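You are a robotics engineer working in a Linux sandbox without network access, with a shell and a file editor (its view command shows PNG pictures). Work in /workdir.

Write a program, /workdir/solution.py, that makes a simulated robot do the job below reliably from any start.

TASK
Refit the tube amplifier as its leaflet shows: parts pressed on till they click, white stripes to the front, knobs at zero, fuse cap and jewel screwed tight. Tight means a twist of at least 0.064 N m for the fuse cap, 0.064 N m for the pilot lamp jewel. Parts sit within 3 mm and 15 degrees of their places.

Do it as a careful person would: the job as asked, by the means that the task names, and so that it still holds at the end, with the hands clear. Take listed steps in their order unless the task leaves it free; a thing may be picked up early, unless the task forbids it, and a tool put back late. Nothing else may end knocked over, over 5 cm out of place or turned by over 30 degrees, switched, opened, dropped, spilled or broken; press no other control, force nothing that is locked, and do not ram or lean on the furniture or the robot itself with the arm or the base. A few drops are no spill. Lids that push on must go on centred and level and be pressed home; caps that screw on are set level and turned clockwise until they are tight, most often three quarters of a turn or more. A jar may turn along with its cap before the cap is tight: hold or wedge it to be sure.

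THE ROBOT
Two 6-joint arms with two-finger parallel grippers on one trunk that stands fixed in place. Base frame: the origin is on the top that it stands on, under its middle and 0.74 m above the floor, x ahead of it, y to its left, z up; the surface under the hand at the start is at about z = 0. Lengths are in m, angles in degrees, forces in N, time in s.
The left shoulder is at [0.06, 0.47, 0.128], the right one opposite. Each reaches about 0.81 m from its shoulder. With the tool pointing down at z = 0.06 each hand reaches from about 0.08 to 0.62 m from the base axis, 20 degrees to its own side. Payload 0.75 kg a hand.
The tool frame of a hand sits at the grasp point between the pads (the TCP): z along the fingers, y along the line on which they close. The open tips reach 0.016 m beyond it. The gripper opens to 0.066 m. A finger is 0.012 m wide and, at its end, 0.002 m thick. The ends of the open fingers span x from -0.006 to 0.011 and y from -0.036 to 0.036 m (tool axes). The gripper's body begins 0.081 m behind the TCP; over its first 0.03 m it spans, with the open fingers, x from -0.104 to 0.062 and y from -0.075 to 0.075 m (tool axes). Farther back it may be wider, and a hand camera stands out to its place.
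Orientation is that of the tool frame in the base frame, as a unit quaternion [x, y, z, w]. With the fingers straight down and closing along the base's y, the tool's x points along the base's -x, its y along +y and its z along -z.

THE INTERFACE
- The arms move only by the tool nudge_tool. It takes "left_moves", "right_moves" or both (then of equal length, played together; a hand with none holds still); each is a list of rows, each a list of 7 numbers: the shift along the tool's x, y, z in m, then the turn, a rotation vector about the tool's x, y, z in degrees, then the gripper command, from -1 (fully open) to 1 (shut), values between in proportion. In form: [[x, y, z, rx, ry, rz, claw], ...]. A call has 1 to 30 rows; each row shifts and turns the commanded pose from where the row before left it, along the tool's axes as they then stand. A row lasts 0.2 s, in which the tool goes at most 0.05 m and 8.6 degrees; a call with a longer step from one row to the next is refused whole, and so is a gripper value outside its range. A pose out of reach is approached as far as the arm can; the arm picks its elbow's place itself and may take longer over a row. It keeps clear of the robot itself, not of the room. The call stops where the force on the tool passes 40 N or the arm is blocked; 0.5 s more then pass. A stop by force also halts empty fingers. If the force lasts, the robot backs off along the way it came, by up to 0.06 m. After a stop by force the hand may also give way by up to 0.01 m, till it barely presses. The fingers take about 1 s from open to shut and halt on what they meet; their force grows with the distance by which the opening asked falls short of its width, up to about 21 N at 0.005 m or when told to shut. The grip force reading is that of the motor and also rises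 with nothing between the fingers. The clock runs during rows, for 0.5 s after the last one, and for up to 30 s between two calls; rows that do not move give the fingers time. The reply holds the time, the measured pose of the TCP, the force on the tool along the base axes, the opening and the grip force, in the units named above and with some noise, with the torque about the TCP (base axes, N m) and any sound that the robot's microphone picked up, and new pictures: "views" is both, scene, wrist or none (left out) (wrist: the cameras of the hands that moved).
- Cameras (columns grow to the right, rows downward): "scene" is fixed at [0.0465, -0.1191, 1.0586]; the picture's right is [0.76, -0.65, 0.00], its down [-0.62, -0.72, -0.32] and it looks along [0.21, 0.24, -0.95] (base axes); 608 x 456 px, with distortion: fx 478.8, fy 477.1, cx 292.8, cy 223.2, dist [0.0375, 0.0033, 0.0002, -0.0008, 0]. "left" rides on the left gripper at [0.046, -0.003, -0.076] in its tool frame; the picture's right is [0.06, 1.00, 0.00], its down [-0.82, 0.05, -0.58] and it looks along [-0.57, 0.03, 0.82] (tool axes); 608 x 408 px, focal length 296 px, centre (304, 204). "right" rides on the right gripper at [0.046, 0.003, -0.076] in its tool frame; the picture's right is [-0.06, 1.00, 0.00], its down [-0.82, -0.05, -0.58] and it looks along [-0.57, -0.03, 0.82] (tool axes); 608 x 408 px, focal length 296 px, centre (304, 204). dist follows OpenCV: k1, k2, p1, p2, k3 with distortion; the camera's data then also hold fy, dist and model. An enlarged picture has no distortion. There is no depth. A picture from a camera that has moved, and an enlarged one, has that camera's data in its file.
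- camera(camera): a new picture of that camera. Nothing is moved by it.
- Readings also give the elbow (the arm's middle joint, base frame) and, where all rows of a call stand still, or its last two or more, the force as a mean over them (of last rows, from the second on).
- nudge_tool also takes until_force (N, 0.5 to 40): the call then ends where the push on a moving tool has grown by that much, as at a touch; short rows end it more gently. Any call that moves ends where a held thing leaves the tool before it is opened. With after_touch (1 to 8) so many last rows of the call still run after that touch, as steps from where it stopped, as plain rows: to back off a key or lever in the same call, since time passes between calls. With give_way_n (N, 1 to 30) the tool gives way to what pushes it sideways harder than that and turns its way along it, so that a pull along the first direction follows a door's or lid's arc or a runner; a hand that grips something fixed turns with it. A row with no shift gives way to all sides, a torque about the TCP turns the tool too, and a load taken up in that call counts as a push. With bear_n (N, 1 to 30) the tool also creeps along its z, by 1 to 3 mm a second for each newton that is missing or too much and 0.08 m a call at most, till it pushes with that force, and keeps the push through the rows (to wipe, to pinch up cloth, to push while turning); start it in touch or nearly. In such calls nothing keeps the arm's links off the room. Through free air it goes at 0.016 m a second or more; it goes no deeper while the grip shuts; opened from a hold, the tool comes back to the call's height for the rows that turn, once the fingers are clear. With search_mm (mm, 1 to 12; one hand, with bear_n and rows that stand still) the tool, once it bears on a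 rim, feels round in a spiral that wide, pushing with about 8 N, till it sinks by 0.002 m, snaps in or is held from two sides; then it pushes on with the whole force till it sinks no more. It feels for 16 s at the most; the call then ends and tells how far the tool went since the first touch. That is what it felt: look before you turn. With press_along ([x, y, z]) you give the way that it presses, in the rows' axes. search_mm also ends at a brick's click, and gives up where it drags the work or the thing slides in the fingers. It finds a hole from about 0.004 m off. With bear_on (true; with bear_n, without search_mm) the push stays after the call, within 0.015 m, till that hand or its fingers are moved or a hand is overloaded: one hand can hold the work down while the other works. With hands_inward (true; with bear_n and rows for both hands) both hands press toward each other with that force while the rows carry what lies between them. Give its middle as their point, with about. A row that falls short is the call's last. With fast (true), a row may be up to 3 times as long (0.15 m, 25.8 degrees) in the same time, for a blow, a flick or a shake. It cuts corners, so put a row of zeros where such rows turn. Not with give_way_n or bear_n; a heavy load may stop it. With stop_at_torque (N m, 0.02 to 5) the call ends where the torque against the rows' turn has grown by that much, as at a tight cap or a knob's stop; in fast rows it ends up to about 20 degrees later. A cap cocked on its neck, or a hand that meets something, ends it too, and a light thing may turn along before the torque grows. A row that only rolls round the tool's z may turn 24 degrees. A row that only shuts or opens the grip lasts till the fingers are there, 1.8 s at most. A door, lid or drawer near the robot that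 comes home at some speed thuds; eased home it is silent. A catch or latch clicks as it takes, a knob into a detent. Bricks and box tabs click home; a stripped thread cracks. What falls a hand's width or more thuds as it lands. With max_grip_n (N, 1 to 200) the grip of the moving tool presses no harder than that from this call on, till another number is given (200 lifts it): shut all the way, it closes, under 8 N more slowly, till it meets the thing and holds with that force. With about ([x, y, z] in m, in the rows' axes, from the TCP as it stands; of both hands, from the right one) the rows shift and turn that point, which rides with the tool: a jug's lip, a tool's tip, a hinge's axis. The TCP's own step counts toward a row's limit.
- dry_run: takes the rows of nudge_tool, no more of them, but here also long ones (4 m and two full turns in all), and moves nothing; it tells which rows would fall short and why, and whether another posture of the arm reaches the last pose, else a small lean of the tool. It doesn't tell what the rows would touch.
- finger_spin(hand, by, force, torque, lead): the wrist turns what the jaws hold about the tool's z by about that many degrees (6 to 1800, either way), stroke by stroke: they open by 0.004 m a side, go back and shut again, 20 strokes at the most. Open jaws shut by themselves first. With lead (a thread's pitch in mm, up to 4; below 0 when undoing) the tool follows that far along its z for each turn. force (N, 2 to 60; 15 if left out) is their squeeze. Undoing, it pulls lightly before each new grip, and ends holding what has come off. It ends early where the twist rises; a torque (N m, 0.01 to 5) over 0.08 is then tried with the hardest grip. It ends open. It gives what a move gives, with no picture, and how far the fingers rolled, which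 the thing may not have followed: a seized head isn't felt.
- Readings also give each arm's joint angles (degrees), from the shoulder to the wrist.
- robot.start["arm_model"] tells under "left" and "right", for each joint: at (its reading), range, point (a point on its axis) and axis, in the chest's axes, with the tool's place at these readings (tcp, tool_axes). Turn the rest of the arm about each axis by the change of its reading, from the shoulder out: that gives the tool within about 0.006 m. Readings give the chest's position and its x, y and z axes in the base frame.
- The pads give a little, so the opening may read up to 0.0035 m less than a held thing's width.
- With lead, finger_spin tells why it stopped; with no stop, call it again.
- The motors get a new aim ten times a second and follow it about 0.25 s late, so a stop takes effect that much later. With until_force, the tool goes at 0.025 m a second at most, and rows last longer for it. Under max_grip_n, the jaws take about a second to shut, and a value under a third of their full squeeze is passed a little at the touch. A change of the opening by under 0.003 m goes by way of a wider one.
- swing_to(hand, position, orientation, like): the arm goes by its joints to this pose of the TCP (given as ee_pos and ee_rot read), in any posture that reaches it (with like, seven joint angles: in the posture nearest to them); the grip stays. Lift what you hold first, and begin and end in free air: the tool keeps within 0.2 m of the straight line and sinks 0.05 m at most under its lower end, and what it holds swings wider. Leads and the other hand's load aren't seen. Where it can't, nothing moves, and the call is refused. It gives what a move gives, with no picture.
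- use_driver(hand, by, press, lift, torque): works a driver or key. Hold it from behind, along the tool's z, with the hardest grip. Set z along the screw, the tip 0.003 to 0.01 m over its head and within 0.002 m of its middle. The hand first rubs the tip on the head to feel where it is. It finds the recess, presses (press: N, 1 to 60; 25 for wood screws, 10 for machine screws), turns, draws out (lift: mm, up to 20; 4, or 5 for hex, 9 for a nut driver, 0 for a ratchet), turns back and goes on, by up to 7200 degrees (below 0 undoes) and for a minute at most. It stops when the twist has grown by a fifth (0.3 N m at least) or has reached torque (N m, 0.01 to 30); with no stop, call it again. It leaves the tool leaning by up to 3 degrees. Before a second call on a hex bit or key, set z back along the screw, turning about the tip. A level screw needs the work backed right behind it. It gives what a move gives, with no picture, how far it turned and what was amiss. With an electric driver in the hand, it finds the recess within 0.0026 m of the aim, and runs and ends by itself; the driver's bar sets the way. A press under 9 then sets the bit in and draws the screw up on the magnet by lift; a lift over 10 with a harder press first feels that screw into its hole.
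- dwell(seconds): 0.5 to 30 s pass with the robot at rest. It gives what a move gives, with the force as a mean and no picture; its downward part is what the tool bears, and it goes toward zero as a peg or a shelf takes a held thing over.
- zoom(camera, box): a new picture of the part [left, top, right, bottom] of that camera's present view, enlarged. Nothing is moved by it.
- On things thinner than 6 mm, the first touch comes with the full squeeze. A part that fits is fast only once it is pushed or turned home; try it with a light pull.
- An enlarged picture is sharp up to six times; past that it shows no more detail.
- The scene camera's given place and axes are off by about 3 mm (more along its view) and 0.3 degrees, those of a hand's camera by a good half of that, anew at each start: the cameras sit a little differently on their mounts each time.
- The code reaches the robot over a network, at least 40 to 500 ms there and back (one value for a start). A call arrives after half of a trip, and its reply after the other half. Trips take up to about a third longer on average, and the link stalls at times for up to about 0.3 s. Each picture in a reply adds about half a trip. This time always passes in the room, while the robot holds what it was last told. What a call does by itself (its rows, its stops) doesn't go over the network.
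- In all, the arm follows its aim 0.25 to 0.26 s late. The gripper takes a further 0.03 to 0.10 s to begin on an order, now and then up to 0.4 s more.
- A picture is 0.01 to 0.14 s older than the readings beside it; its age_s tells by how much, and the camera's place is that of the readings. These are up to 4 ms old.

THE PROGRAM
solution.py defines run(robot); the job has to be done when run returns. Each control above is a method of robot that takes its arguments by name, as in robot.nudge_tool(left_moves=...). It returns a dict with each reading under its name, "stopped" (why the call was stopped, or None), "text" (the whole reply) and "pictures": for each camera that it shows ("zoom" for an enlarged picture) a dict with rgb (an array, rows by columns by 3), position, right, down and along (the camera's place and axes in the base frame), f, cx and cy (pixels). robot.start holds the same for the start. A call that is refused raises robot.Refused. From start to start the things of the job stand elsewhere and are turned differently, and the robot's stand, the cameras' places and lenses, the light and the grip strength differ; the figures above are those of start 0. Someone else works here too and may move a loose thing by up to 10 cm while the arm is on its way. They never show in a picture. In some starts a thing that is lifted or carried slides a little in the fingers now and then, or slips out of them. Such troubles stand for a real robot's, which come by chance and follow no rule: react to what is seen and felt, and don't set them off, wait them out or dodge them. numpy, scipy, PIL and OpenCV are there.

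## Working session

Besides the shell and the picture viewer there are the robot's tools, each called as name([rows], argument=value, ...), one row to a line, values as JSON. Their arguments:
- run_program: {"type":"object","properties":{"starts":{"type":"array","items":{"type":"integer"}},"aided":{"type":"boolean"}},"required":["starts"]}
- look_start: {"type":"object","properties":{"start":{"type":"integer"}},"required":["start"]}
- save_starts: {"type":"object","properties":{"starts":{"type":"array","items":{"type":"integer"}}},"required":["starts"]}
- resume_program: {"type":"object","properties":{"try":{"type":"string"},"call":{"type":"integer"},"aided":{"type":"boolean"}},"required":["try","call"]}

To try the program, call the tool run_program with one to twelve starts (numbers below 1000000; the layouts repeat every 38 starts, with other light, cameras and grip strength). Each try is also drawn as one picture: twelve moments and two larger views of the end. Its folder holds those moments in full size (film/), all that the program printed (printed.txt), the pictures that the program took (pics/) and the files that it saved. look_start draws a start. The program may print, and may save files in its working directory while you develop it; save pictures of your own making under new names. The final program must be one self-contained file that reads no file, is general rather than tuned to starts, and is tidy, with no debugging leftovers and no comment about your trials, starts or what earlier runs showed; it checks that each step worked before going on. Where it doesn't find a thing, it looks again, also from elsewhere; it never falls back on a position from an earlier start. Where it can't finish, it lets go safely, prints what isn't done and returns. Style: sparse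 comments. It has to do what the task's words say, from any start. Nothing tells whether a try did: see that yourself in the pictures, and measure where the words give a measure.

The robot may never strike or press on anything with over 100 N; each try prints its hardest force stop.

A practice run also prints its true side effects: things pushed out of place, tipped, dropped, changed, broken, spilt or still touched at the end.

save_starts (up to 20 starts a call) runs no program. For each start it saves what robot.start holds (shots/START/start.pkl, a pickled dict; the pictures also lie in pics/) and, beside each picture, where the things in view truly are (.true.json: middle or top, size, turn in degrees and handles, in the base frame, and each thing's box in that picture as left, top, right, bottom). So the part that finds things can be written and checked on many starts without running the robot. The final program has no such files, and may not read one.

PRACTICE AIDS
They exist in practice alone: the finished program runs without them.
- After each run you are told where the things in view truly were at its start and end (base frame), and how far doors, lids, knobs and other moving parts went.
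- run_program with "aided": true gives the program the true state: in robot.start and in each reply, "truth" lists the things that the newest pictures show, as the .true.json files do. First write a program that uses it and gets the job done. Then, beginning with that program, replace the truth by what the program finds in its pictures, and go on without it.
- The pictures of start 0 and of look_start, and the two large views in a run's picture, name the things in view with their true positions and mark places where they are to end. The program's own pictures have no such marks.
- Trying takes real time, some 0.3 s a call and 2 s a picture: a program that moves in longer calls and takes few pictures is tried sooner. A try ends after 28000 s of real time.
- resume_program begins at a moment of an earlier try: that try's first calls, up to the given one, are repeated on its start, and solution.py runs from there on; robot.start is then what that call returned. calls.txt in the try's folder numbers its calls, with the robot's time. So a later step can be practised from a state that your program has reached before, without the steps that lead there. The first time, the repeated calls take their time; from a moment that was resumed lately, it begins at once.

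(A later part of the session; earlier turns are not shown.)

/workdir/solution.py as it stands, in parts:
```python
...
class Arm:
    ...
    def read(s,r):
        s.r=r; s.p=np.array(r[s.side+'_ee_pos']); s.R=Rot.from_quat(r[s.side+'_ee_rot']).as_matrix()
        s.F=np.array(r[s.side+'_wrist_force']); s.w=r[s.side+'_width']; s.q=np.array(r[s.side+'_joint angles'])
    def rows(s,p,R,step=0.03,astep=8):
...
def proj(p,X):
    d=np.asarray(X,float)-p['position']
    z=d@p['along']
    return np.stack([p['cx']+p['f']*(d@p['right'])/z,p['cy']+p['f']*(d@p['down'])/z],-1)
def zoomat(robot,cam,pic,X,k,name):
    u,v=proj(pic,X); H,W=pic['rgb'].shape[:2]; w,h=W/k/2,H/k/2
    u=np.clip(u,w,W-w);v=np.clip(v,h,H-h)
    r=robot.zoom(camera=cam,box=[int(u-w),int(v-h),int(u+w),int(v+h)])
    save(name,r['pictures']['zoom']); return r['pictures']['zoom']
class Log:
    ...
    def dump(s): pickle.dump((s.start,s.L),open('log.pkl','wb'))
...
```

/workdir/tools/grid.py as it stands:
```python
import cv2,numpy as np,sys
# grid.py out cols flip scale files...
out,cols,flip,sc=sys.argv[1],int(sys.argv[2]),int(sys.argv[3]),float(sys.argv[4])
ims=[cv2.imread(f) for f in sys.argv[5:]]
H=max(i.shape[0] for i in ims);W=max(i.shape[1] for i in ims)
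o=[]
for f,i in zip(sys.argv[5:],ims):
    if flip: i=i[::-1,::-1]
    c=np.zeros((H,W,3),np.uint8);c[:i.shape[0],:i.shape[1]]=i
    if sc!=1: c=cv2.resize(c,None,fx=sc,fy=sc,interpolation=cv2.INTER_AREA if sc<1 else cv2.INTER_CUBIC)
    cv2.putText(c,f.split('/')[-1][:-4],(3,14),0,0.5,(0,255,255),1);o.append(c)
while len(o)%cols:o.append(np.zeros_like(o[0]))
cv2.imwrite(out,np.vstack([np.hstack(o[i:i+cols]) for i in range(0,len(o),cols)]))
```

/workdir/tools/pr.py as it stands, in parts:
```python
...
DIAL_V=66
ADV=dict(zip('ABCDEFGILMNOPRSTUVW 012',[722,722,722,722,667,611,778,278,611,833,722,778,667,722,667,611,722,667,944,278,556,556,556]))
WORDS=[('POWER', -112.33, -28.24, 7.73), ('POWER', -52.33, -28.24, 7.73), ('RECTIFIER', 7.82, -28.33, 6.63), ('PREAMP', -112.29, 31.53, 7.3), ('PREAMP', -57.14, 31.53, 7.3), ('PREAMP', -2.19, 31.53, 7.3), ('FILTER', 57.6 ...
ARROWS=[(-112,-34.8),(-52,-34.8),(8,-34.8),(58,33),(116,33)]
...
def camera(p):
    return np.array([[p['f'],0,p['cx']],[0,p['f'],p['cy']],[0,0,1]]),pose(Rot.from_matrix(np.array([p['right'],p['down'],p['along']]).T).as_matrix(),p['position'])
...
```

```bash
cd /workdir; mkdir -p src; cat > src/a_geom.py <<'E'
import cv2
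import numpy as np
from scipy.spatial.transform import Rotation as Rot

inv, norm, rad, deg = np.linalg.inv, np.linalg.norm, np.radians, np.degrees
UP = np.array([0., 0, 1])


def rx(a):
    c, s = np.cos(a), np.sin(a)
    return np.array([[1, 0, 0], [0, c, -s], [0, s, c]])


def ry(a):
    c, s = np.cos(a), np.sin(a)
    return np.array([[c, 0, s], [0, 1, 0], [-s, 0, c]])


def rz(a):
    c, s = np.cos(a), np.sin(a)
    return np.array([[c, -s, 0], [s, c, 0], [0, 0, 1]])


def turn(v):
    return cv2.Rodrigues(np.array(v, float))[0]


def rotvec(R):
    v = np.array([R[2, 1] - R[1, 2], R[0, 2] - R[2, 0], R[1, 0] - R[0, 1]]) / 2
    s, c = norm(v), (np.trace(R) - 1) / 2
    if c < -.9:
        return Rot.from_matrix(R).as_rotvec()
    return v * np.arctan2(s, c) / s if s > 1e-12 else v


def pose(R=np.eye(3), p=(0, 0, 0)):
    T = np.eye(4)
    T[:3, :3], T[:3, 3] = R, p
    return T


def shifted(T, x):
    return pose(turn(x[:3]) @ T[:3, :3], T[:3, 3] + x[3:])


def moved(T, d):
    return pose(T[:3, :3], T[:3, 3] + d)


def gap(A, B):
    return np.r_[rotvec(A[:3, :3] @ B[:3, :3].T), A[:3, 3] - B[:3, 3]]


def apply(T, X):
    return np.asarray(X) @ T[:3, :3].T + T[:3, 3]


def unit(v):
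    return v / norm(v, axis=-1, keepdims=True)


def wrap(a):
    return (a + np.pi) % (2 * np.pi) - np.pi


def jacobian(f, x, h=1e-6):
    r = f(x)
    return r, np.stack([(f(x + h * e) - r) / h for e in np.eye(len(x))], 1)


def downward(yaw=0., pitch=0.):
    """Tool pointing down; a positive pitch swings the fingers away from the camera's side."""
    return rz(yaw) @ ry(np.pi - pitch)


# ---------------------------------------------------------------- arm geometry

LIMITS = rad([[-175, -104, 2, -175, -105, -175], [175, 70, 178, 175, 126, 175]])
UPPER, FORE, HAND = np.array([.0596, 0, .3]), .3, .1998


def shoulder(sign):
    return np.array([.06, -.47 * sign, .128])


def chain(sign, q):
    """Tool pose, elbow, wrist and the joint axes."""
    A = rz(sign * q[0]) @ ry(q[1])
    B = A @ ry(q[2])
    C = B @ rz(sign * q[3]) @ ry(q[4])
    elbow = shoulder(sign) + A @ UPPER
    wrist = elbow + FORE * B[:, 2]
    axes = np.array([sign * UP, A[:, 1], A[:, 1], sign * B[:, 2], C[:, 1], sign * C[:, 2]])
    return pose(C @ rz(sign * q[5]), wrist + HAND * C[:, 2]), elbow, wrist, axes


def solve(sign, T, margin=rad(3)):
    """Joint angles for a tool pose, or None."""
    w = T[:3, 3] - HAND * T[:3, 2] - shoulder(sign)
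    waist, upper, bend = np.arctan2(w[1], w[0]), norm(UPPER), np.arctan2(UPPER[0], UPPER[2])
    c = (w @ w - upper ** 2 - FORE ** 2) / (2 * upper * FORE)
    if abs(c) > .995:
        return None
    e = np.arccos(c)
    lift = np.arctan2(norm(w[:2]), w[2]) - np.arctan2(FORE * np.sin(e), upper + FORE * c) - bend
    M = (rz(waist) @ ry(lift + e + bend)).T @ T[:3, :3]
    q = np.array([sign * waist, lift, e + bend, sign * np.arctan2(M[1, 2], M[0, 2]),
                  np.arccos(np.clip(M[2, 2], -1, 1)), sign * np.arctan2(M[2, 1], -M[2, 0])])
    ok = (q > LIMITS[0] + margin).all() and (q < LIMITS[1] - margin).all()
    return q if ok and q[4] > rad(15) and abs(q[3]) < rad(115) else None


def weight_torque(sign, q):
    T, elbow, wrist, axes = chain(sign, q)
    base = shoulder(sign)
    hand = .7 * apply(T, [-.01, 0, -.12])
    fore = .35 * (elbow + wrist)
    upper = .8 * (.3 * base + .7 * elbow)
    lever = np.array([0 * base, hand + fore + upper - 2.2 * base, hand + fore - 1.4 * elbow] + [hand - .7 * wrist] * 3)
    return 9.8 * (lever[:, 0] * axes[:, 1] - lever[:, 1] * axes[:, 0])
E
cat > src/b_print.py <<'E'


# ---------------------------------------------------------------- pictures

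class View:
    """A picture with its camera; T is the camera's pose in the frame being worked in."""

    def __init__(self, pic, T):
        self.rgb = pic['rgb'].astype(np.float32)
        self.grey = self.rgb.mean(2)
        self.K = np.array([[pic['f'], 0, pic['cx'] - .5], [0, pic['f'], pic['cy'] - .5], [0, 0, 1]])
        self.T = T

    def project(self, X, T=None):
        T = self.T if T is None else T
        c = (np.asarray(X) - T[:3, 3]) @ T[:3, :3]
        return c[..., :2] / np.maximum(c[..., 2:], 1e-3) * self.K[0, 0] + self.K[:2, 2]

    def rays(self, U):
        U = (np.asarray(U) - self.K[:2, 2]) / self.K[0, 0]
        return unit(np.concatenate([U, np.ones_like(U[..., :1])], -1) @ self.T[:3, :3].T)

    def inside(self, U, margin=1):
        return ((U >= margin) & (U <= np.array(self.grey.shape[::-1]) - 1 - margin)).all(-1)


def reported(pic):
    return pose(Rot.from_matrix(np.array([pic['right'], pic['down'], pic['along']]).T).as_matrix(), pic['position'])


def vertex(y):
    return .5 * (y[0] - y[2]) / np.minimum(y[0] - 2 * y[1] + y[2], -1e-9)


# ---------------------------------------------------------------- the chassis and its print

DECK = .056
DIALS, FRONT_ROW = [-125, -84, -43, -2, 39], 66
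WORDS = [('POWER', -112.3, -28.3, 7.73), ('POWER', -52.3, -28.3, 7.73), ('RECTIFIER', 7.8, -28.35, 6.63),
         ('PREAMP', -112.2, 31.55, 7.3), ('PREAMP', -57.15, 31.55, 7.3), ('PREAMP', -2.1, 31.5, 7.3),
         ('FILTER', 57.7, 39.5, 7.58), ('FILTER', 115.6, 39.5, 7.58), ('GAIN', -125.1, 88.55, 7.2),
         ('BASS', -84.2, 88.55, 7.2), ('MIDDLE', -43.25, 88.55, 7.44), ('TREBLE', -2.3, 88.55, 7.44),
         ('VOLUME', 38.75, 88.4, 7.11), ('PILOT', 82.65, 88.4, 7.2), ('FUSE 2', 121.15, 88.45, 6.96)]
ARROWS = [(-112, -35.1), (-52, -35.1), (8, -35.1), (57.9, 32.75), (115.8, 32.75)]
ADVANCE = dict(zip('ABCDEFGILMNOPRSTUVW 012', [.722, .722, .722, .722, .667, .611, .778, .278, .611, .833, .722, .778,
                                               .667, .722, .667, .611, .722, .667, .944, .278, .556, .556, .556]))


def on_deck(u, v, h=0):
    """Chassis frame (m) from millimetres to the right, to the front and up from the deck's middle."""
    return np.array([-v, -u, h]) / 1000


def lettering(text, em):
    out = np.zeros((round(.7 * em), round(sum(ADVANCE[c] for c in text) * em)), np.float32)
    x = 0
    for c in text:
        if c != ' ':
            glyph = cv2.putText(np.zeros((200, 200), np.uint8), c, (30, 160), cv2.FONT_HERSHEY_SIMPLEX, 5, 255, 25)
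            a, b, w, h = cv2.boundingRect(glyph)
            i = round(x + em * (.01 if c in 'ATVW' else .04 if c in 'COGS012' else .067))
            j = round(x + em * (ADVANCE[c] - (.067 if c in 'IMNU' else .01 if c in 'ATVW' else .035)))
            out[:, i:j] = cv2.resize(glyph[b:b + h, a:a + w], (j - i, len(out)), interpolation=cv2.INTER_AREA) / 255
        x += ADVANCE[c] * em
    return out


class Print:
    """The white print on the deck, used to tell where a camera is."""
    U, V = 180, 125

    def __init__(self):
        s = 12
        sheet = np.zeros((2 * self.V * s, 2 * self.U * s), np.float32)

        def fill(points):
            cv2.fillConvexPoly(sheet, np.int32(np.round(((np.array(points) + [self.U, self.V]) * s - .5) * 16)), 1., shift=4)

        def write(text, u, v, em):
            w = lettering(text, em * s)
            x, y = round((u + self.U) * s - w.shape[1] / 2), round((v + self.V) * s - w.shape[0] / 2)
            sheet[y:y + w.shape[0], x:x + w.shape[1]] = w
            return w.shape[1] / s

        self.large, self.small = [], []
        for text, u, v, em in WORDS:
            w = write(text, u, v, em)
            self.large.append((u, v, w / 2 + 1, 4))
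            self.small += [(u + k * w / 4, v, w / 4 + .5, 3.8) for k in (-1, 1)]
        for u, v in ARROWS:
            fill([(u, v - 2.9), (u + 3.3, v + 2.7), (u - 3.3, v + 2.7)])
            self.small.append((u, v + .8, 5, 3))
        for u in DIALS:
            write('0', u - 14, 79.9, 6.9)
            write('10', u + 13.2, 79.9, 5.7)
            for k in range(-5, 6):
                d = np.array([np.sin(rad(27 * k)), -np.cos(rad(27 * k))])
                n, c, r = d[::-1] * [.45, -.45], np.array([u, FRONT_ROW + .05]), 14.5 if k % 5 else 15.6
                fill([c + 12.2 * d + n, c + r * d + n, c + r * d - n, c + 12.2 * d - n])
            self.large += [(u, 53, 13, 4.5), (u, 79.3, 17, 4.8)]
            self.small += [(u, 53.2, 8, 3.8), (u - 12.7, 64, 3.3, 8.5), (u + 12.7, 64, 3.3, 8.5),
                           (u - 12.4, 78.7, 4.8, 5), (u + 12.4, 78.7, 5, 5)]
        self.sheets = {k: cv2.GaussianBlur(cv2.resize(sheet, None, fx=k / s, fy=k / s, interpolation=cv2.INTER_AREA),
                                           (0, 0), max(.7, .45 * k)) for k in (1, 2, 4)}

    @staticmethod
    def flatten(view, T, s, U, V):
        A = np.array([[0, -1 / s, V - .5 / s], [-1 / s, 0, U - .5 / s], [0, 0, 1000]]) / 1000
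        H = view.K @ inv(T)[:3][:, [0, 1, 3]] @ A
        return cv2.warpPerspective(view.grey, H, (2 * U * s, 2 * V * s), flags=cv2.WARP_INVERSE_MAP | cv2.INTER_CUBIC), H

    def match(self, view, T, s, patches, reach, least):
        flat, H = self.flatten(view, T, s, self.U, self.V)
        r, X, U = int(np.ceil(reach * s)), [], []
        for u, v, a, b in patches:
            x0, x1, y0, y1 = [round(t * s) for t in (u - a + self.U, u + a + self.U, v - b + self.V, v + b + self.V)]
            h = H @ np.array([[x0, x1, x0, x1], [y0, y0, y1, y1], [1, 1, 1, 1]])
            if h[2].min() <= 0 or not view.inside((h[:2] / h[2]).T).all():
                continue
            m = cv2.matchTemplate(flat[y0 - r:y1 + r, x0 - r:x1 + r], self.sheets[s][y0:y1, x0:x1], cv2.TM_CCOEFF_NORMED)
            _, score, _, (j, k) = cv2.minMaxLoc(m)
            if score > least and 0 < j < 2 * r and 0 < k < 2 * r:
                c = np.array([x0 + x1 - 1, y0 + y1 - 1]) / 2
                h = H @ np.r_[c + [j - r + vertex(m[k, j - 1:j + 2]), k - r + vertex(m[k - 1:k + 2, j])], 1]
                U.append(h[:2] / h[2])
                X.append(on_deck((c[0] + .5) / s - self.U, (c[1] + .5) / s - self.V))
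        return np.array(X), np.array(U)

    def locate(self, view, guess, rough=False):
        """The camera's pose in the chassis frame with its covariance, or None."""
        stages = [(1, self.large, 16, .6, 1.5), (2, self.large, 6, .6, .7)] if rough else [(2, self.large, 5, .7, .5)]
        sigma = np.repeat([.05, .01] if rough else [.006, .002], 3)
        T = guess
        for s, patches, reach, least, noise in stages + [(2, self.small, 2.5, .7, .3), (4, self.small, 1, .75, .12)]:
            X, U = self.match(view, T, s, patches, reach, least)
            if len(X) < (3 if patches is self.large else 5):
                if rough or patches is self.small:
                    return None
                continue
            noise *= (view.K[0, 0] / 296) ** .8
            for scale in (32, 16, 8, 4, 2, 2, 2):
                r, J = jacobian(lambda x: (view.project(X, shifted(T, x)) - U).ravel() / noise, np.zeros(6))
                miss = norm(r.reshape(-1, 2), axis=1)
                w = np.repeat((1 + (miss / scale) ** 2) ** -2, 2)
                A = J.T @ (J * w[:, None])
                T = shifted(T, -np.linalg.solve(A + np.diag(sigma ** -2), J.T @ (w * r) + gap(T, guess) / sigma ** 2))
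        good = (miss < 3).sum()
        if good < max(10 if rough else 5, .65 * len(miss)):
            return None
        return T, inv(A + np.diag(sigma ** -2) / 100), good

    def search(self, view):
        """Rough pose of the chassis in the view's frame."""
        def band(im):
            im = cv2.GaussianBlur(im, (0, 0), 2)
            return cv2.resize(im - cv2.GaussianBlur(im, (0, 0), 6), None, fx=.5, fy=.5, interpolation=cv2.INTER_AREA)

        marks, found = band(self.sheets[1][25:-25, 25:-25]), []
        for yaw in range(-42, 43, 3):
            C = pose(rz(rad(yaw)), [.36, .03, DECK])
            flat = self.flatten(view, inv(C) @ view.T, 1, 340, 270)[0]
            ground = cv2.morphologyEx(flat, cv2.MORPH_OPEN, np.ones((5, 5)))
            thin = np.clip((flat - ground) / (np.abs(ground) + .12 * view.grey.mean()), 0, .6)
            _, score, _, (j, k) = cv2.minMaxLoc(cv2.matchTemplate(band(thin), marks, cv2.TM_CCORR))
            found.append((score, C @ pose(p=on_deck(2 * j + 155 - 340, 2 * k + 100 - 270))))
        return [C for _, C in sorted(found, key=lambda t: -t[0])[:4]]
E
cat > src/c_arm.py <<'E'


# ---------------------------------------------------------------- the arms

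# Unknowns of an arm: joint offsets, turn and shift of its camera, sag of the joints under weight.
SPREAD = np.r_[.015, .015, .02, .03, .03, .04, [.003] * 3, [.002] * 3, 1e-6, .002, .004, .004, .006, 1e-6]
SLACK = rad([.16, .6, .5, .08, .22, .2])


class Arm:
    def __init__(self, robot, side):
        self.robot, self.side, self.sign = robot, side, 1 if side == 'right' else -1
        self.errors = np.zeros(len(SPREAD))
        self.claw = -1.
        self.read(robot.start)
        self.aim = self.reading
        self.mount = inv(self.reading) @ reported(robot.start['pictures'][side])

    def read(self, reply):
        get = lambda key: np.array(reply[f'{self.side}_{key}'])
        self.reply, self.width, self.force = reply, float(get('width')), get('wrist_force')
        told, T = rad(np.delete(get('joint angles'), 2)), pose(Rot.from_quat(get('ee_rot')).as_matrix(), get('ee_pos'))

        def misfit(q):
            F, elbow = chain(self.sign, q)[:2]
            return np.r_[(q - told) / .0005, gap(F, T) / np.repeat([.0006, .0001], 3), (elbow - get('elbow')) / .0002]

        r, J = jacobian(misfit, told)
        self.q = told - np.linalg.lstsq(J, r, rcond=None)[0]
        self.reading = chain(self.sign, self.q)[0]

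    def tool(self, q=None, errors=None):
        """True tool pose at these joint readings."""
        q, e = self.q if q is None else q, self.errors if errors is None else errors
        return chain(self.sign, q + e[:6] + e[12:] * weight_torque(self.sign, q))[0]

    def eye(self, errors=None):
        return shifted(self.mount, (self.errors if errors is None else errors)[6:12])

    def joints(self, T, margin=rad(3)):
        """Joint readings that give this true tool pose, or None."""
        q = solve(self.sign, T, -rad(8))
        if q is not None:
            q = q - self.errors[:6] - self.errors[12:] * weight_torque(self.sign, q)
            if (q > LIMITS[0] + margin).all() and (q < LIMITS[1] - margin).all() and q[2] > rad(17):
                return q

    def nearest(self, T, q):
        for _ in range(3):
            r, J = jacobian(lambda x: gap(chain(self.sign, x)[0], T), q)
            q = q - np.linalg.solve(J.T @ J + 1e-7 * np.eye(6), J.T @ r)
        return q

    def view(self, pic):
        q = self.nearest(reported(pic) @ inv(self.mount), self.q)
        view = View(pic, self.tool(q) @ self.eye())
        view.q = q
        return view

    def look(self):
        return self.view(self.robot.camera(camera=self.side)['pictures'][self.side])

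    def zoom(self, points, margin=.1):
        """An enlarged picture of these points (given in the camera's frame)."""
        U = points[:, :2] / np.maximum(points[:, 2:], 1e-3) * self.lens['f'] + [self.lens['cx'], self.lens['cy']]
        size = np.array(self.lens['rgb'].shape[1::-1])
        half = size / 2 * np.clip((np.ptp(U, axis=0) * (1 + margin) / size).max(), 1 / 6, .98)
        middle = np.clip((U.min(0) + U.max(0)) / 2, half, size - half)
        box = [int(v) for v in np.r_[middle - half, middle + half]]
        return self.view(self.robot.zoom(camera=self.side, box=box)['pictures']['zoom'])

    @property
    def lens(self):
        return self.robot.start['pictures'][self.side]

    def send(self, aims, **options):
        """Run through these aims (poses as the motors read them), a row each."""
        for i in range(0, len(aims), 30):
            rows, last = [], self.aim
            for T in aims[i:i + 30]:
                D = inv(last) @ T
                rows.append([*map(float, D[:3, 3]), *map(float, deg(rotvec(D[:3, :3]))), float(self.claw)])
                last = T
            self.aim = last
            self.read(self.robot.nudge_tool(**{self.side + '_moves': rows}, **options))
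            if self.reply['stopped']:
                self.aim = self.reading
                return False
        return True

    def droop(self, q):
        return weight_torque(self.sign, q) * rad([0, .125, 0, 0, 0, 0])

    def follow(self, path, step=.035, swing=rad(8), rest=0, **options):
        """Move by the joints through these readings."""
        aims, last = [], self.nearest(self.aim, self.q)
        for q in path:
            q = q - self.droop(q)
            d = gap(chain(self.sign, q)[0], chain(self.sign, last)[0])
            n = int(max(norm(d[3:]) / step, norm(d[:3]) / swing, np.abs(q - last).max() / swing)) + 1
            while True:
                leg = [chain(self.sign, last + (q - last) * k / n)[0] for k in range(n + 1)]
                steps = np.array([gap(b, a) for a, b in zip(leg, leg[1:])])
                if norm(steps[:, 3:], axis=1).max() < .048 and norm(steps[:, :3], axis=1).max() < rad(8.4):
                    break
                n += 1
            aims += leg[1:]
            last = q
        return self.send(aims + aims[-1:] * rest, **options)

    def grip(self, opening, **options):
        self.claw = float(np.clip(1 - 2 * opening / .066, -1, 1))
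        self.send([self.aim], **options)
E
cat > src/d_cell.py <<'E'


class Cell:
    """Both arms and the chassis, fitted to the pictures of its print."""

    def __init__(self, robot):
        self.robot, self.print = robot, Print()
        self.arms = [Arm(robot, 'left'), Arm(robot, 'right')]
        self.chassis, self.sightings = None, []

    def sight(self, arm, view, rough=False):
        guesses = self.print.search(view) if self.chassis is None else [self.chassis]
        if rough and self.chassis is not None:
            guesses = guesses + self.print.search(view)
        for C in guesses:
            found = self.print.locate(view, inv(C) @ view.T, rough)
            if found:
                T, cov, _ = found
                whiten = np.linalg.cholesky(inv(4 * cov + np.diag(np.repeat([.001, .0003], 3) ** 2))).T
                self.sightings.append((arm, view.q, T, whiten))
                if self.chassis is None:
                    C = view.T @ inv(T)
                    self.chassis = pose(rz(np.arctan2(C[1, 0], C[0, 0])), [*C[:2, 3], DECK])
                return T

    def calibrate(self):
        spread = np.r_[1, 1, 1, SPREAD, SPREAD]
        C = self.chassis
        x = np.r_[C[:2, 3], np.arctan2(C[1, 0], C[0, 0]), self.arms[0].errors, self.arms[1].errors]
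        n = len(SPREAD)
        for _ in range(3):
            A, b = np.diag(spread ** -2), x / spread ** 2
            for arm, q, T, whiten in self.sightings:
                k = np.r_[0:3, 3 + n * self.arms.index(arm) + np.arange(n)]
                r, J = jacobian(lambda y: whiten @ gap(
                    inv(pose(rz(y[2]), [*y[:2], DECK])) @ arm.tool(q, y[3:]) @ arm.eye(y[3:]), T), x[k])
                w = 1 / (1 + r @ r / 25) if _ else 1
                A[np.ix_(k, k)] += w * J.T @ J
                b[k] += w * J.T @ r
            x = x - np.linalg.solve(A, b)
        self.chassis = pose(rz(x[2]), [*x[:2], DECK])
        self.arms[0].errors, self.arms[1].errors = x[3:3 + n], x[3 + n:]
        self.cov = inv(A)

    def parked(self, arm):
        return rad([10, -30, 110, 0, 85, 10])

    def learn(self):
        for arm in self.arms:
            arm.follow([self.parked(arm)])
        for arm in self.arms:
            s = -arm.sign
            for i, (yaw, pitch, dist, slant, x, y) in enumerate([(0, 10, .3, 25, 0, 0), (-60, 20, .24, 25, 0, .04), (-100, -5, .24, 20, -.03, .06),
                                                   (-50, -20, .22, 5, -.03, .06), (20, 25, .24, 40, -.02, .04), (-30, 45, .26, 60, -.02, .02),
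                                                   (-70, 5, .19, 15, -.04, .09), (10, -5, .19, 10, -.05, .09)]):
                C = pose(p=[.35, .03, DECK]) if self.chassis is None else self.chassis
                target = apply(C, [x, s * y, 0])
                R = downward(rad(yaw * s), rad(pitch))
                eye = target - dist * rz(rad(yaw * s)) @ [np.sin(rad(slant)), 0, -np.cos(rad(slant))]
                p = eye - R @ arm.mount[:3, 3]
                p[2] = max(p[2], .17)
                for k in range(30):
                    q = arm.joints(pose(R, p))
                    if q is not None:
                        break
                    p[:2] += .01 * unit(shoulder(arm.sign)[:2] - p[:2])
                else:
                    continue
                arm.follow([q], rest=4)
                T = self.sight(arm, arm.look(), True)
                if T is not None:
                    self.calibrate()
            arm.follow([self.parked(arm)])
E
cat > src/z_dev.py <<'E'


import pickle, sys, os, time
np.set_printoptions(precision=2, suppress=True, linewidth=200)
LOGF = None
def log(*a):
    global LOGF
    if LOGF is None: LOGF = open('dev.txt', 'w')
    print(*a, file=LOGF, flush=True)
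def keep(name, view, **k):
    cv2.imwrite(name + '.png', view.rgb[..., ::-1].astype(np.uint8))
    pickle.dump(dict(K=view.K, T=view.T, q=view.q, **k), open(name + '.pkl', 'wb'))
def save_cell(c, name='cell.pkl'):
    pickle.dump((c.chassis, [(a.errors, a.mount, a.aim, a.claw) for a in c.arms], [(c.arms.index(s[0]),) + s[1:] for s in c.sightings]), open(name, 'wb'))
E
cat > tmp/e.py <<'E'
def aimat(arm,target,yaw,pitch,dist,slant):
    R=downward(rad(yaw),rad(pitch));eye=target-dist*rz(rad(yaw))@[np.sin(rad(slant)),0,-np.cos(rad(slant))]
    return pose(R,eye-R@arm.mount[:3,3])
def ball(arm,p,r):
    c=apply(inv(arm.tool()@arm.eye()),p);return c+r*np.r_[np.eye(3),-np.eye(3)]
def run(robot):
    c=Cell(robot);c.learn();L,R=c.arms;save_cell(c)
    log(c.chassis,[a.errors for a in c.arms],len(c.sightings))
    for a in c.arms: log(deg(a.errors[:9]),a.errors[9:12]*1000,deg(a.errors[12:]))
    log(np.diag(c.cov)**.5*1000)
    for arm,q,T,W in c.sightings:
        g=gap(inv(c.chassis)@arm.tool(q)@arm.eye(),T);log(arm.side,deg(q).round(),deg(g[:3]),g[3:]*1000)
    def shots(arm,tag,T,targets):
        q=arm.joints(T)
        if q is None: log('no',tag);return
        arm.follow([q],rest=8);v=arm.look();S=c.sight(arm,v)
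        fix=np.eye(4) if S is None else S@inv(inv(c.chassis)@v.T)
        log(tag,S is not None,gap(fix,np.eye(4))*1000)
        v.T=fix@inv(c.chassis)@v.T;keep(tag,v,C=c.chassis)
        for n,(p,r) in targets.items():
            z=arm.zoom(ball(arm,p,r));z.T=fix@inv(c.chassis)@z.T;keep(tag+n,z,C=c.chassis)
    D=lambda u,v,h:apply(c.chassis,on_deck(u,v,h))
    for i,(yaw,pitch,sl) in enumerate([(0,40,60),(-70,40,60),(-20,-15,5)]):
        shots(L,f'a{i}',aimat(L,D(-90,10,0),yaw,pitch,.2,sl),dict(oct=(D(-112,-55,8),.022),nov=(D(-112,10,8),.02),shaft=(D(-84,66,8),.015)))
    L.follow([c.parked(L)])
    for i,(yaw,pitch,sl) in enumerate([(10,40,60),(80,40,60),(50,-10,8)]):
        shots(R,f'b{i}',aimat(R,D(100,40,0),yaw,pitch,.2,sl),dict(oct=(D(116,13,8),.022),pil=(D(83,66,8),.016),fus=(D(127,66,8),.016)))
    R.follow([c.parked(R)])
    # the left gripper seen by the right camera
    L.follow([L.joints(pose(downward(0,0),[.25,.12,.2]))])
    R.follow([R.joints(pose(downward(rad(90),rad(65)),[.25,-.1,.33]))],rest=5)
    for i,(yaw,w) in enumerate([(0,.066),(90,.066),(90,.03),(-45,.03)]):
        L.follow([L.joints(pose(downward(rad(-yaw),0),[.25,.12,.2]))]);L.grip(w);L.send([L.aim]*4)
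        v=R.look();v.T=inv(L.tool())@v.T;keep(f'g{i}',v,w=L.width)
        v=R.zoom(ball(R,apply(L.tool(),[0,0,-.06]),.085));v.T=inv(L.tool())@v.T;keep(f'gz{i}',v,w=L.width)
        v=L.look();v.T=L.eye();keep(f'f{i}',v,w=L.width)
E
cat src/[a-d]*.py src/z_dev.py tmp/e.py > solution.py
```

```text
(no output)
```

run_program(starts=[15])

```text
start 15: the program ran to its end; ended at 137 s after 95 calls; force stops 0; side effects: none; picture: runs/008_start15/film.png
truly, at the start (base frame, m): cartridge fuse middle [0.295, 0.277, 0.02], turned 90.0 degrees; power tube middle [0.457, 0.383, 0.057], turned -70.0 degrees; power tube middle [0.403, 0.277, 0.057], turned -125.0 degrees; rectifier tube middle [0.457, 0.277, 0.052], turned -40.0 degrees; filter capacitor middle [0.2, 0.337, 0.038], turned -40.0 degrees; filter capacitor middle [0.137, 0.345, 0.038], turned -157.0 degrees; preamp tube middle [0.403, 0.33, 0.042], turned -90.0 degrees; tube shield middle [0.489, -0.135, 0.032], turned -67.0 degrees; preamp tube middle [0.349, 0.383, 0.042], turned -50.0 degrees; tube shield middle [0.485, 0.179, 0.032], turned -162.0 degrees; preamp tube middle [0.349, 0.277, 0.042], turned -10.0 degrees; tube shield middle [0.518, -0.063, 0.032], turned -58.0 degrees; amplifier knob middle [0.137, -0.058, 0.01], turned -145.0 degrees; amplifier knob middle [0.239, -0.114, 0.01], turned -75.0 degrees; amplifier knob middle [0.29, -0.117, 0.01], turned -92.0 degrees; amplifier knob middle [0.211, -0.186, 0.01], turned -119.0 degrees
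truly, at the end (base frame, m): power tube middle [0.457, 0.383, 0.057], turned -70.0 degrees; power tube middle [0.403, 0.277, 0.057], turned -125.0 degrees; rectifier tube middle [0.457, 0.277, 0.052], turned -40.0 degrees; filter capacitor middle [0.2, 0.337, 0.038], turned -40.0 degrees; filter capacitor middle [0.137, 0.345, 0.038], turned -157.0 degrees; preamp tube middle [0.403, 0.33, 0.042], turned -90.0 degrees; tube shield middle [0.489, -0.135, 0.032], turned -67.0 degrees; preamp tube middle [0.349, 0.383, 0.042], turned -50.0 degrees; tube shield middle [0.485, 0.179, 0.032], turned -162.0 degrees; preamp tube middle [0.349, 0.277, 0.042], turned -10.0 degrees; tube shield middle [0.518, -0.063, 0.032], turned -58.0 degrees; amplifier knob middle [0.137, -0.058, 0.01], turned -145.0 degrees; amplifier knob middle [0.239, -0.114, 0.01], turned -75.0 degrees; amplifier knob middle [0.211, -0.186, 0.01], turned -119.0 degrees; pilot bulb middle [0.174, 0.106, 0.014], turned -8.0 degrees; fuse cap middle [0.317, -0.174, 0.014], turned -111.0 degrees
```

```bash
cd /workdir; d=$(ls -d runs/* | tail -1); echo $d; cat $d/dev.txt
```

```text
runs/008_start15
[[ 1.   -0.01  0.    0.34]
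 [ 0.01  1.    0.    0.07]
 [ 0.    0.    1.    0.06]
 [ 0.    0.    0.    1.  ]] [array([ 0.  ,  0.01,  0.  , -0.03,  0.01, -0.05, -0.  , -0.  ,  0.  , -0.  , -0.  ,  0.  ,  0.  , -0.  , -0.  , -0.  , -0.  , -0.  ]), array([ 0.  , -0.  , -0.02,  0.02, -0.02,  0.05, -0.  ,  0.  ,  0.  ,  0.  , -0.  , -0.  ,  0.  ,  0.  ,  0.  , -0.  , -0.  ,  0.  ])] 16
[ 0.09  0.3   0.15 -1.82  0.72 -2.75 -0.03 -0.04  0.02] [-2.49 -0.91  0.87] [ 0.   -0.   -0.09 -0.06 -0.01 -0.  ]
[ 0.21 -0.04 -1.13  1.17 -0.89  2.93 -0.09  0.    0.03] [ 0.12 -1.7  -2.93] [ 0.    0.02  0.17 -0.1  -0.02  0.  ]
[0.48 0.44 1.18 1.1  2.76 7.97 0.73 1.14 3.34 0.91 0.86 2.99 0.23 0.29 0.31 0.   0.3  2.5  2.99 3.8  0.   0.98 3.25 6.39 0.86 1.17 3.36 0.87 0.94 2.98 0.25 0.29 0.38 0.   0.32 1.86 3.11 3.82 0.  ]
left [ 67.  26.  48. -10. 102.  64.] [0.01 0.01 0.  ] [-0.02  0.04  0.33]
left [ 50.  -1.  95.   5.  65. -10.] [-0.02  0.14 -0.02] [ 0.67  0.1  -0.  ]
left [ 51.   9.  83.  -2.  90. -46.] [-0.02  0.09 -0.01] [ 0.44  0.15 -0.15]
left [ 53.  27.  61.   2. 111.   5.] [ 0.01  0.   -0.01] [ 0.12  0.08 -0.08]
left [ 76.  14.  83. -23.  86. 100.] [0.05 0.08 0.02] [ 0.31 -0.42  0.43]
left [ 84. -17. 131. -48.  48.  86.] [-0.04  0.05 -0.02] [-0.08 -0.15  0.16]
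left [ 51.   4.  95.   3.  75. -16.] [-0.03  0.03  0.  ] [ 0.02  0.12 -0.31]
left [50.  7. 91.  6. 83. 62.] [ 0.03  0.02 -0.03] [-0.02  0.12 -0.19]
right [ 73.  44.  15. -12. 118.  66.] [ 0.09 -0.24  0.13] [-1.07 -0.84 -0.95]
right [60. 25. 62. -2. 76. -3.] [-0.03 -0.01 -0.  ] [-0.15  0.33  0.15]
right [ 60.  36.  41.  -5. 107. -44.] [-0.12 -0.12  0.01] [-0.52  0.28  0.53]
right [ 60.  40.  38.   2. 122.   9.] [-0.01 -0.03 -0.01] [0.03 0.04 0.15]
right [ 79.  52.  16. -29. 114.  85.] [ 0.04 -0.16  0.09] [-0.14 -0.51 -0.79]
right [ 87.   8. 104. -51.  54.  80.] [ 0.   -0.03 -0.06] [-0.19 -0.12 -0.24]
right [ 61.  28.  62.  -1.  87. -12.] [-0.04 -0.05 -0.03] [-0.14  0.1  -0.05]
right [60. 32. 54.  3. 97. 68.] [ 0.05  0.03 -0.03] [0.16 0.08 0.36]
a0 True [-0.78 -1.11 -0.42  0.13  0.31  0.11]
a1 True [-0.33 -3.03  0.07  0.63  0.12  0.69]
a2 True [-1.71 -1.47  0.26  0.14 -0.17  0.34]
b0 True [-1.05  1.43  1.88 -0.41  0.45 -0.21]
b1 True [-1.18  1.71  2.14 -1.56  0.63 -1.64]
b2 True [ 0.24  0.58 -0.1  -0.24 -0.05 -0.23]
```

```bash
cd /workdir
d=runs/008_start15; python3 tools/grid.py tmp/a.png 3 1 1 $d/gz{0,1,2,3}.png $d/f{0,2}.png
```

```text
(no output)
```

View /workdir/tmp/a.png

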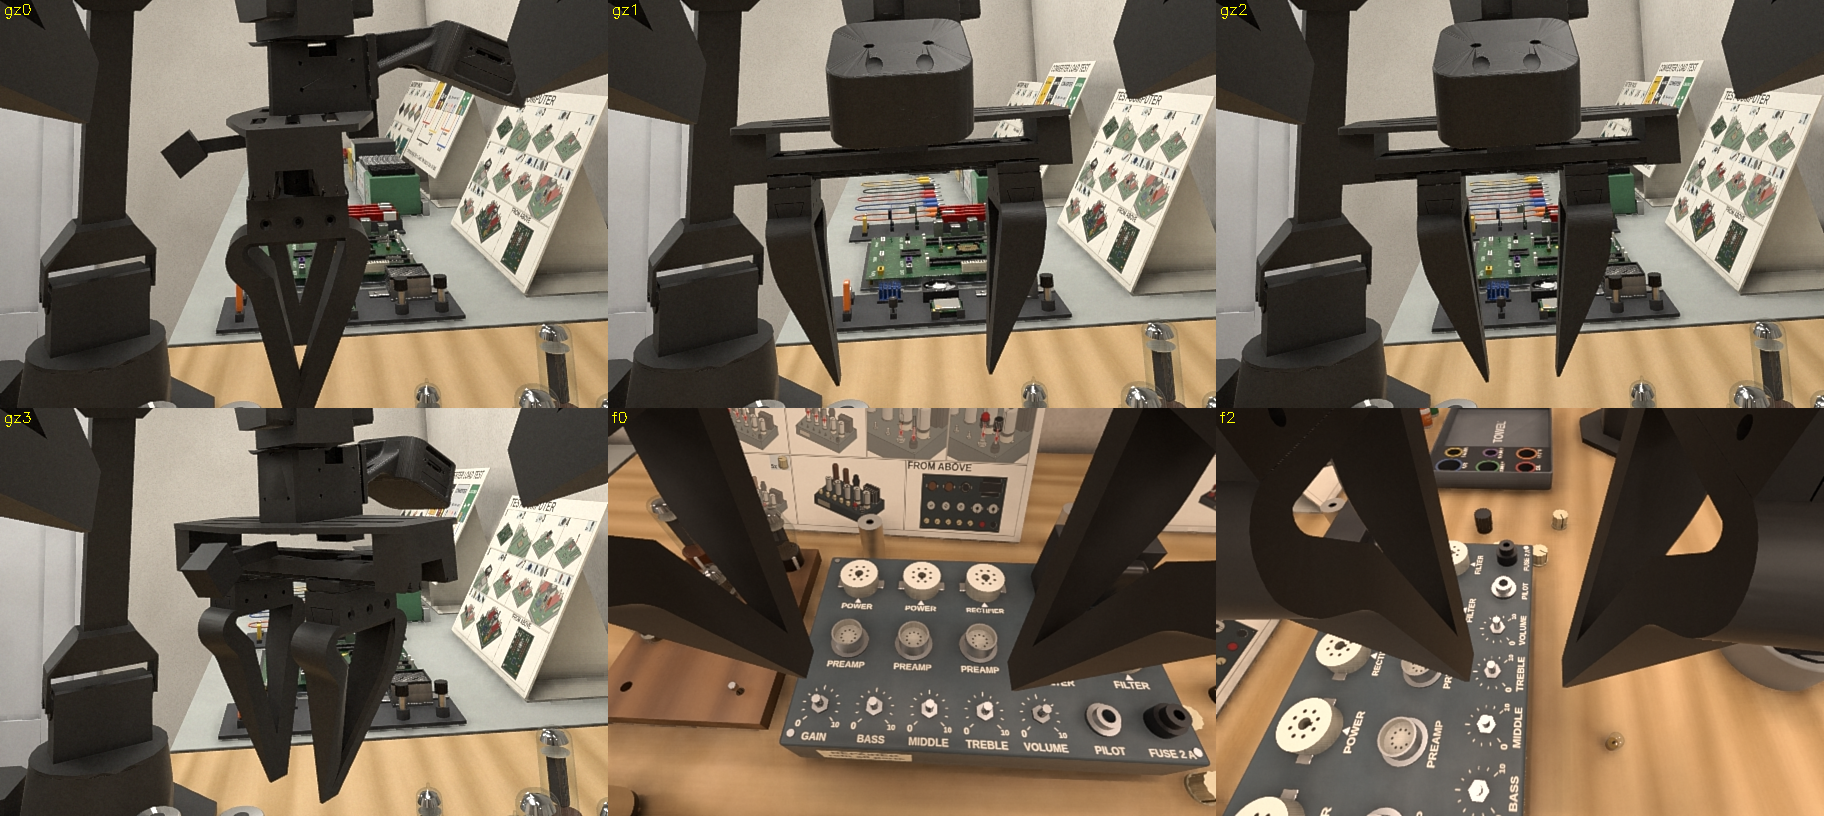

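```bash
cd /workdir; cat src/[a-d]*.py src/z_dev.py > tools/amp.py; cat > tools/vis.py <<'E'
import sys; sys.path.insert(0,'/workdir/tools')
from amp import *
def load(f):
    d=pickle.load(open(f+'.pkl','rb'));K=d['K']
    v=View(dict(rgb=cv2.imread(f+'.png')[...,::-1],f=K[0,0],cx=K[0,2]+.5,cy=K[1,2]+.5),d['T']);v.q=d.get('q');v.d=d;return v
def rect(v,o,ex,ey,xr,yr,s,grid=10,gain=1):
    """plane picture: x range xr, y range yr (mm, y up), s px/mm"""
    o,ex,ey=map(lambda a:np.array(a,float),(o,ex,ey))
    xs=np.arange(xr[0],xr[1],1/s);ys=np.arange(yr[1],yr[0],-1/s)
    X=o+(xs[None,:,None]*ex+ys[:,None,None]*ey)/1000;U=v.project(X).astype(np.float32)
    im=cv2.remap(v.rgb,U[...,0],U[...,1],cv2.INTER_LINEAR);im=np.clip(255*(im/255).clip(0)**gain,0,255).astype(np.uint8)[...,::-1].copy();ov=im.copy()
    for x in range(int(np.ceil(xr[0]/grid)*grid),int(xr[1]),grid):
        cv2.line(ov,(round((x-xr[0])*s),0),(round((x-xr[0])*s),len(im)),(0,255,0) if x else (0,0,255))
    for y in range(int(np.ceil(yr[0]/grid)*grid),int(yr[1]),grid):
        cv2.line(ov,(0,round((yr[1]-y)*s)),(im.shape[1],round((yr[1]-y)*s)),(0,255,0) if y else (0,0,255))
    im=cv2.addWeighted(im,.7,ov,.3,0)
    for x in range(int(np.ceil(xr[0]/grid)*grid),int(xr[1]),grid*2): cv2.putText(im,str(x),(round((x-xr[0])*s)+1,len(im)-4),0,.38,(0,255,255))
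    for y in range(int(np.ceil(yr[0]/grid)*grid),int(yr[1]),grid): cv2.putText(im,str(y),(0,round((yr[1]-y)*s)-1),0,.38,(0,255,255))
    return im
def tile(ims,cols,out='tmp/a.png',sc=1):
    H=max(i.shape[0] for i in ims);W=max(i.shape[1] for i in ims);o=[]
    for i in ims:
        c=np.zeros((H,W,3),np.uint8);c[:i.shape[0],:i.shape[1]]=i;o.append(c)
    while len(o)%cols:o.append(np.zeros_like(o[0]))
    im=np.vstack([np.hstack(o[i:i+cols]) for i in range(0,len(o),cols)])
    cv2.imwrite(out,im if sc==1 else cv2.resize(im,None,fx=sc,fy=sc,interpolation=cv2.INTER_AREA))
E
cat > tmp/v.py <<'E'
import sys; sys.path.insert(0,'tools')
from vis import *
d='runs/008_start15/'
g0,g1=load(d+'gz0'),load(d+'gz1');print(g0.T[:3,3],g1.T[:3,3],g1.d['w'],load(d+'gz2').d['w'])
tile([rect(g0,[0,-.04,0],[1,0,0],[0,0,-1],(-100,80),(-25,160),3.5,gain=.6),rect(g0,[0,0,0],[1,0,0],[0,0,-1],(-115,75),(-25,160),3.5,gain=.6),rect(g1,[0,0,0],[0,1,0],[0,0,-1],(-90,90),(-25,160),3.5,gain=.6)],3)
E
python3 tmp/v.py
```

```text
[-0.   -0.32 -0.12] [-0.32 -0.   -0.12] 0.066 0.03
```

View /workdir/tmp/a.png

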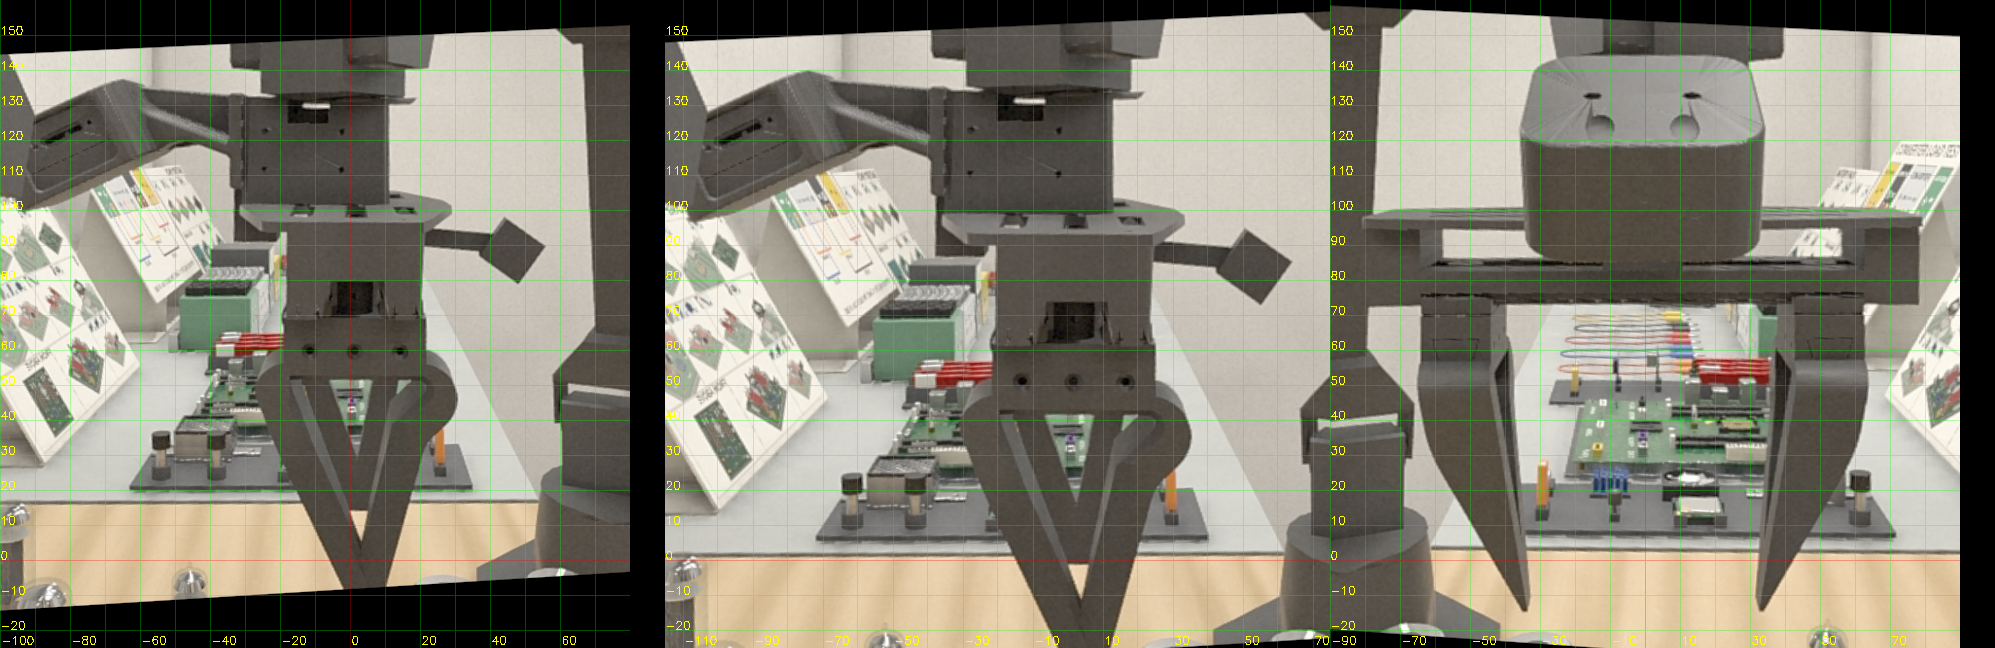

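```bash
cd /workdir
cat > tmp/v.py <<'E'
import sys; sys.path.insert(0,'tools')
from vis import *
d='runs/008_start15/'
def side(f,u,v,r=22,top=28,s=8):
    w=load(d+f);o=on_deck(u,v);n=w.T[:3,3]-o;n[2]=0;ex=np.cross(UP,unit(n));return rect(w,o,ex,UP,(-r,r),(-12,top),s,5)
def top(f,u,v,h,r=22,s=8): return rect(load(d+f),on_deck(u,v,h),[0,-1,0],[1,0,0],(-r,r),(-20,20),s,5)
tile([side('a0oct',-112,-55),side('a0nov',-112,10),side('a0shaft',-84,66),side('b1pil',83,66),side('b1fus',127,66),
 top('a2oct',-112,-55,14),top('a2nov',-112,10,14),top('a2shaft',-84,66,14),top('b2pil',83,66,8),top('b2fus',127,66,16),
 top('a1oct',-112,-55,14),top('a1nov',-112,10,14),top('a1shaft',-84,66,14),top('b0pil',83,66,8),top('b0fus',127,66,16)],5)
E
python3 tmp/v.py
```

```text
(no output)
```

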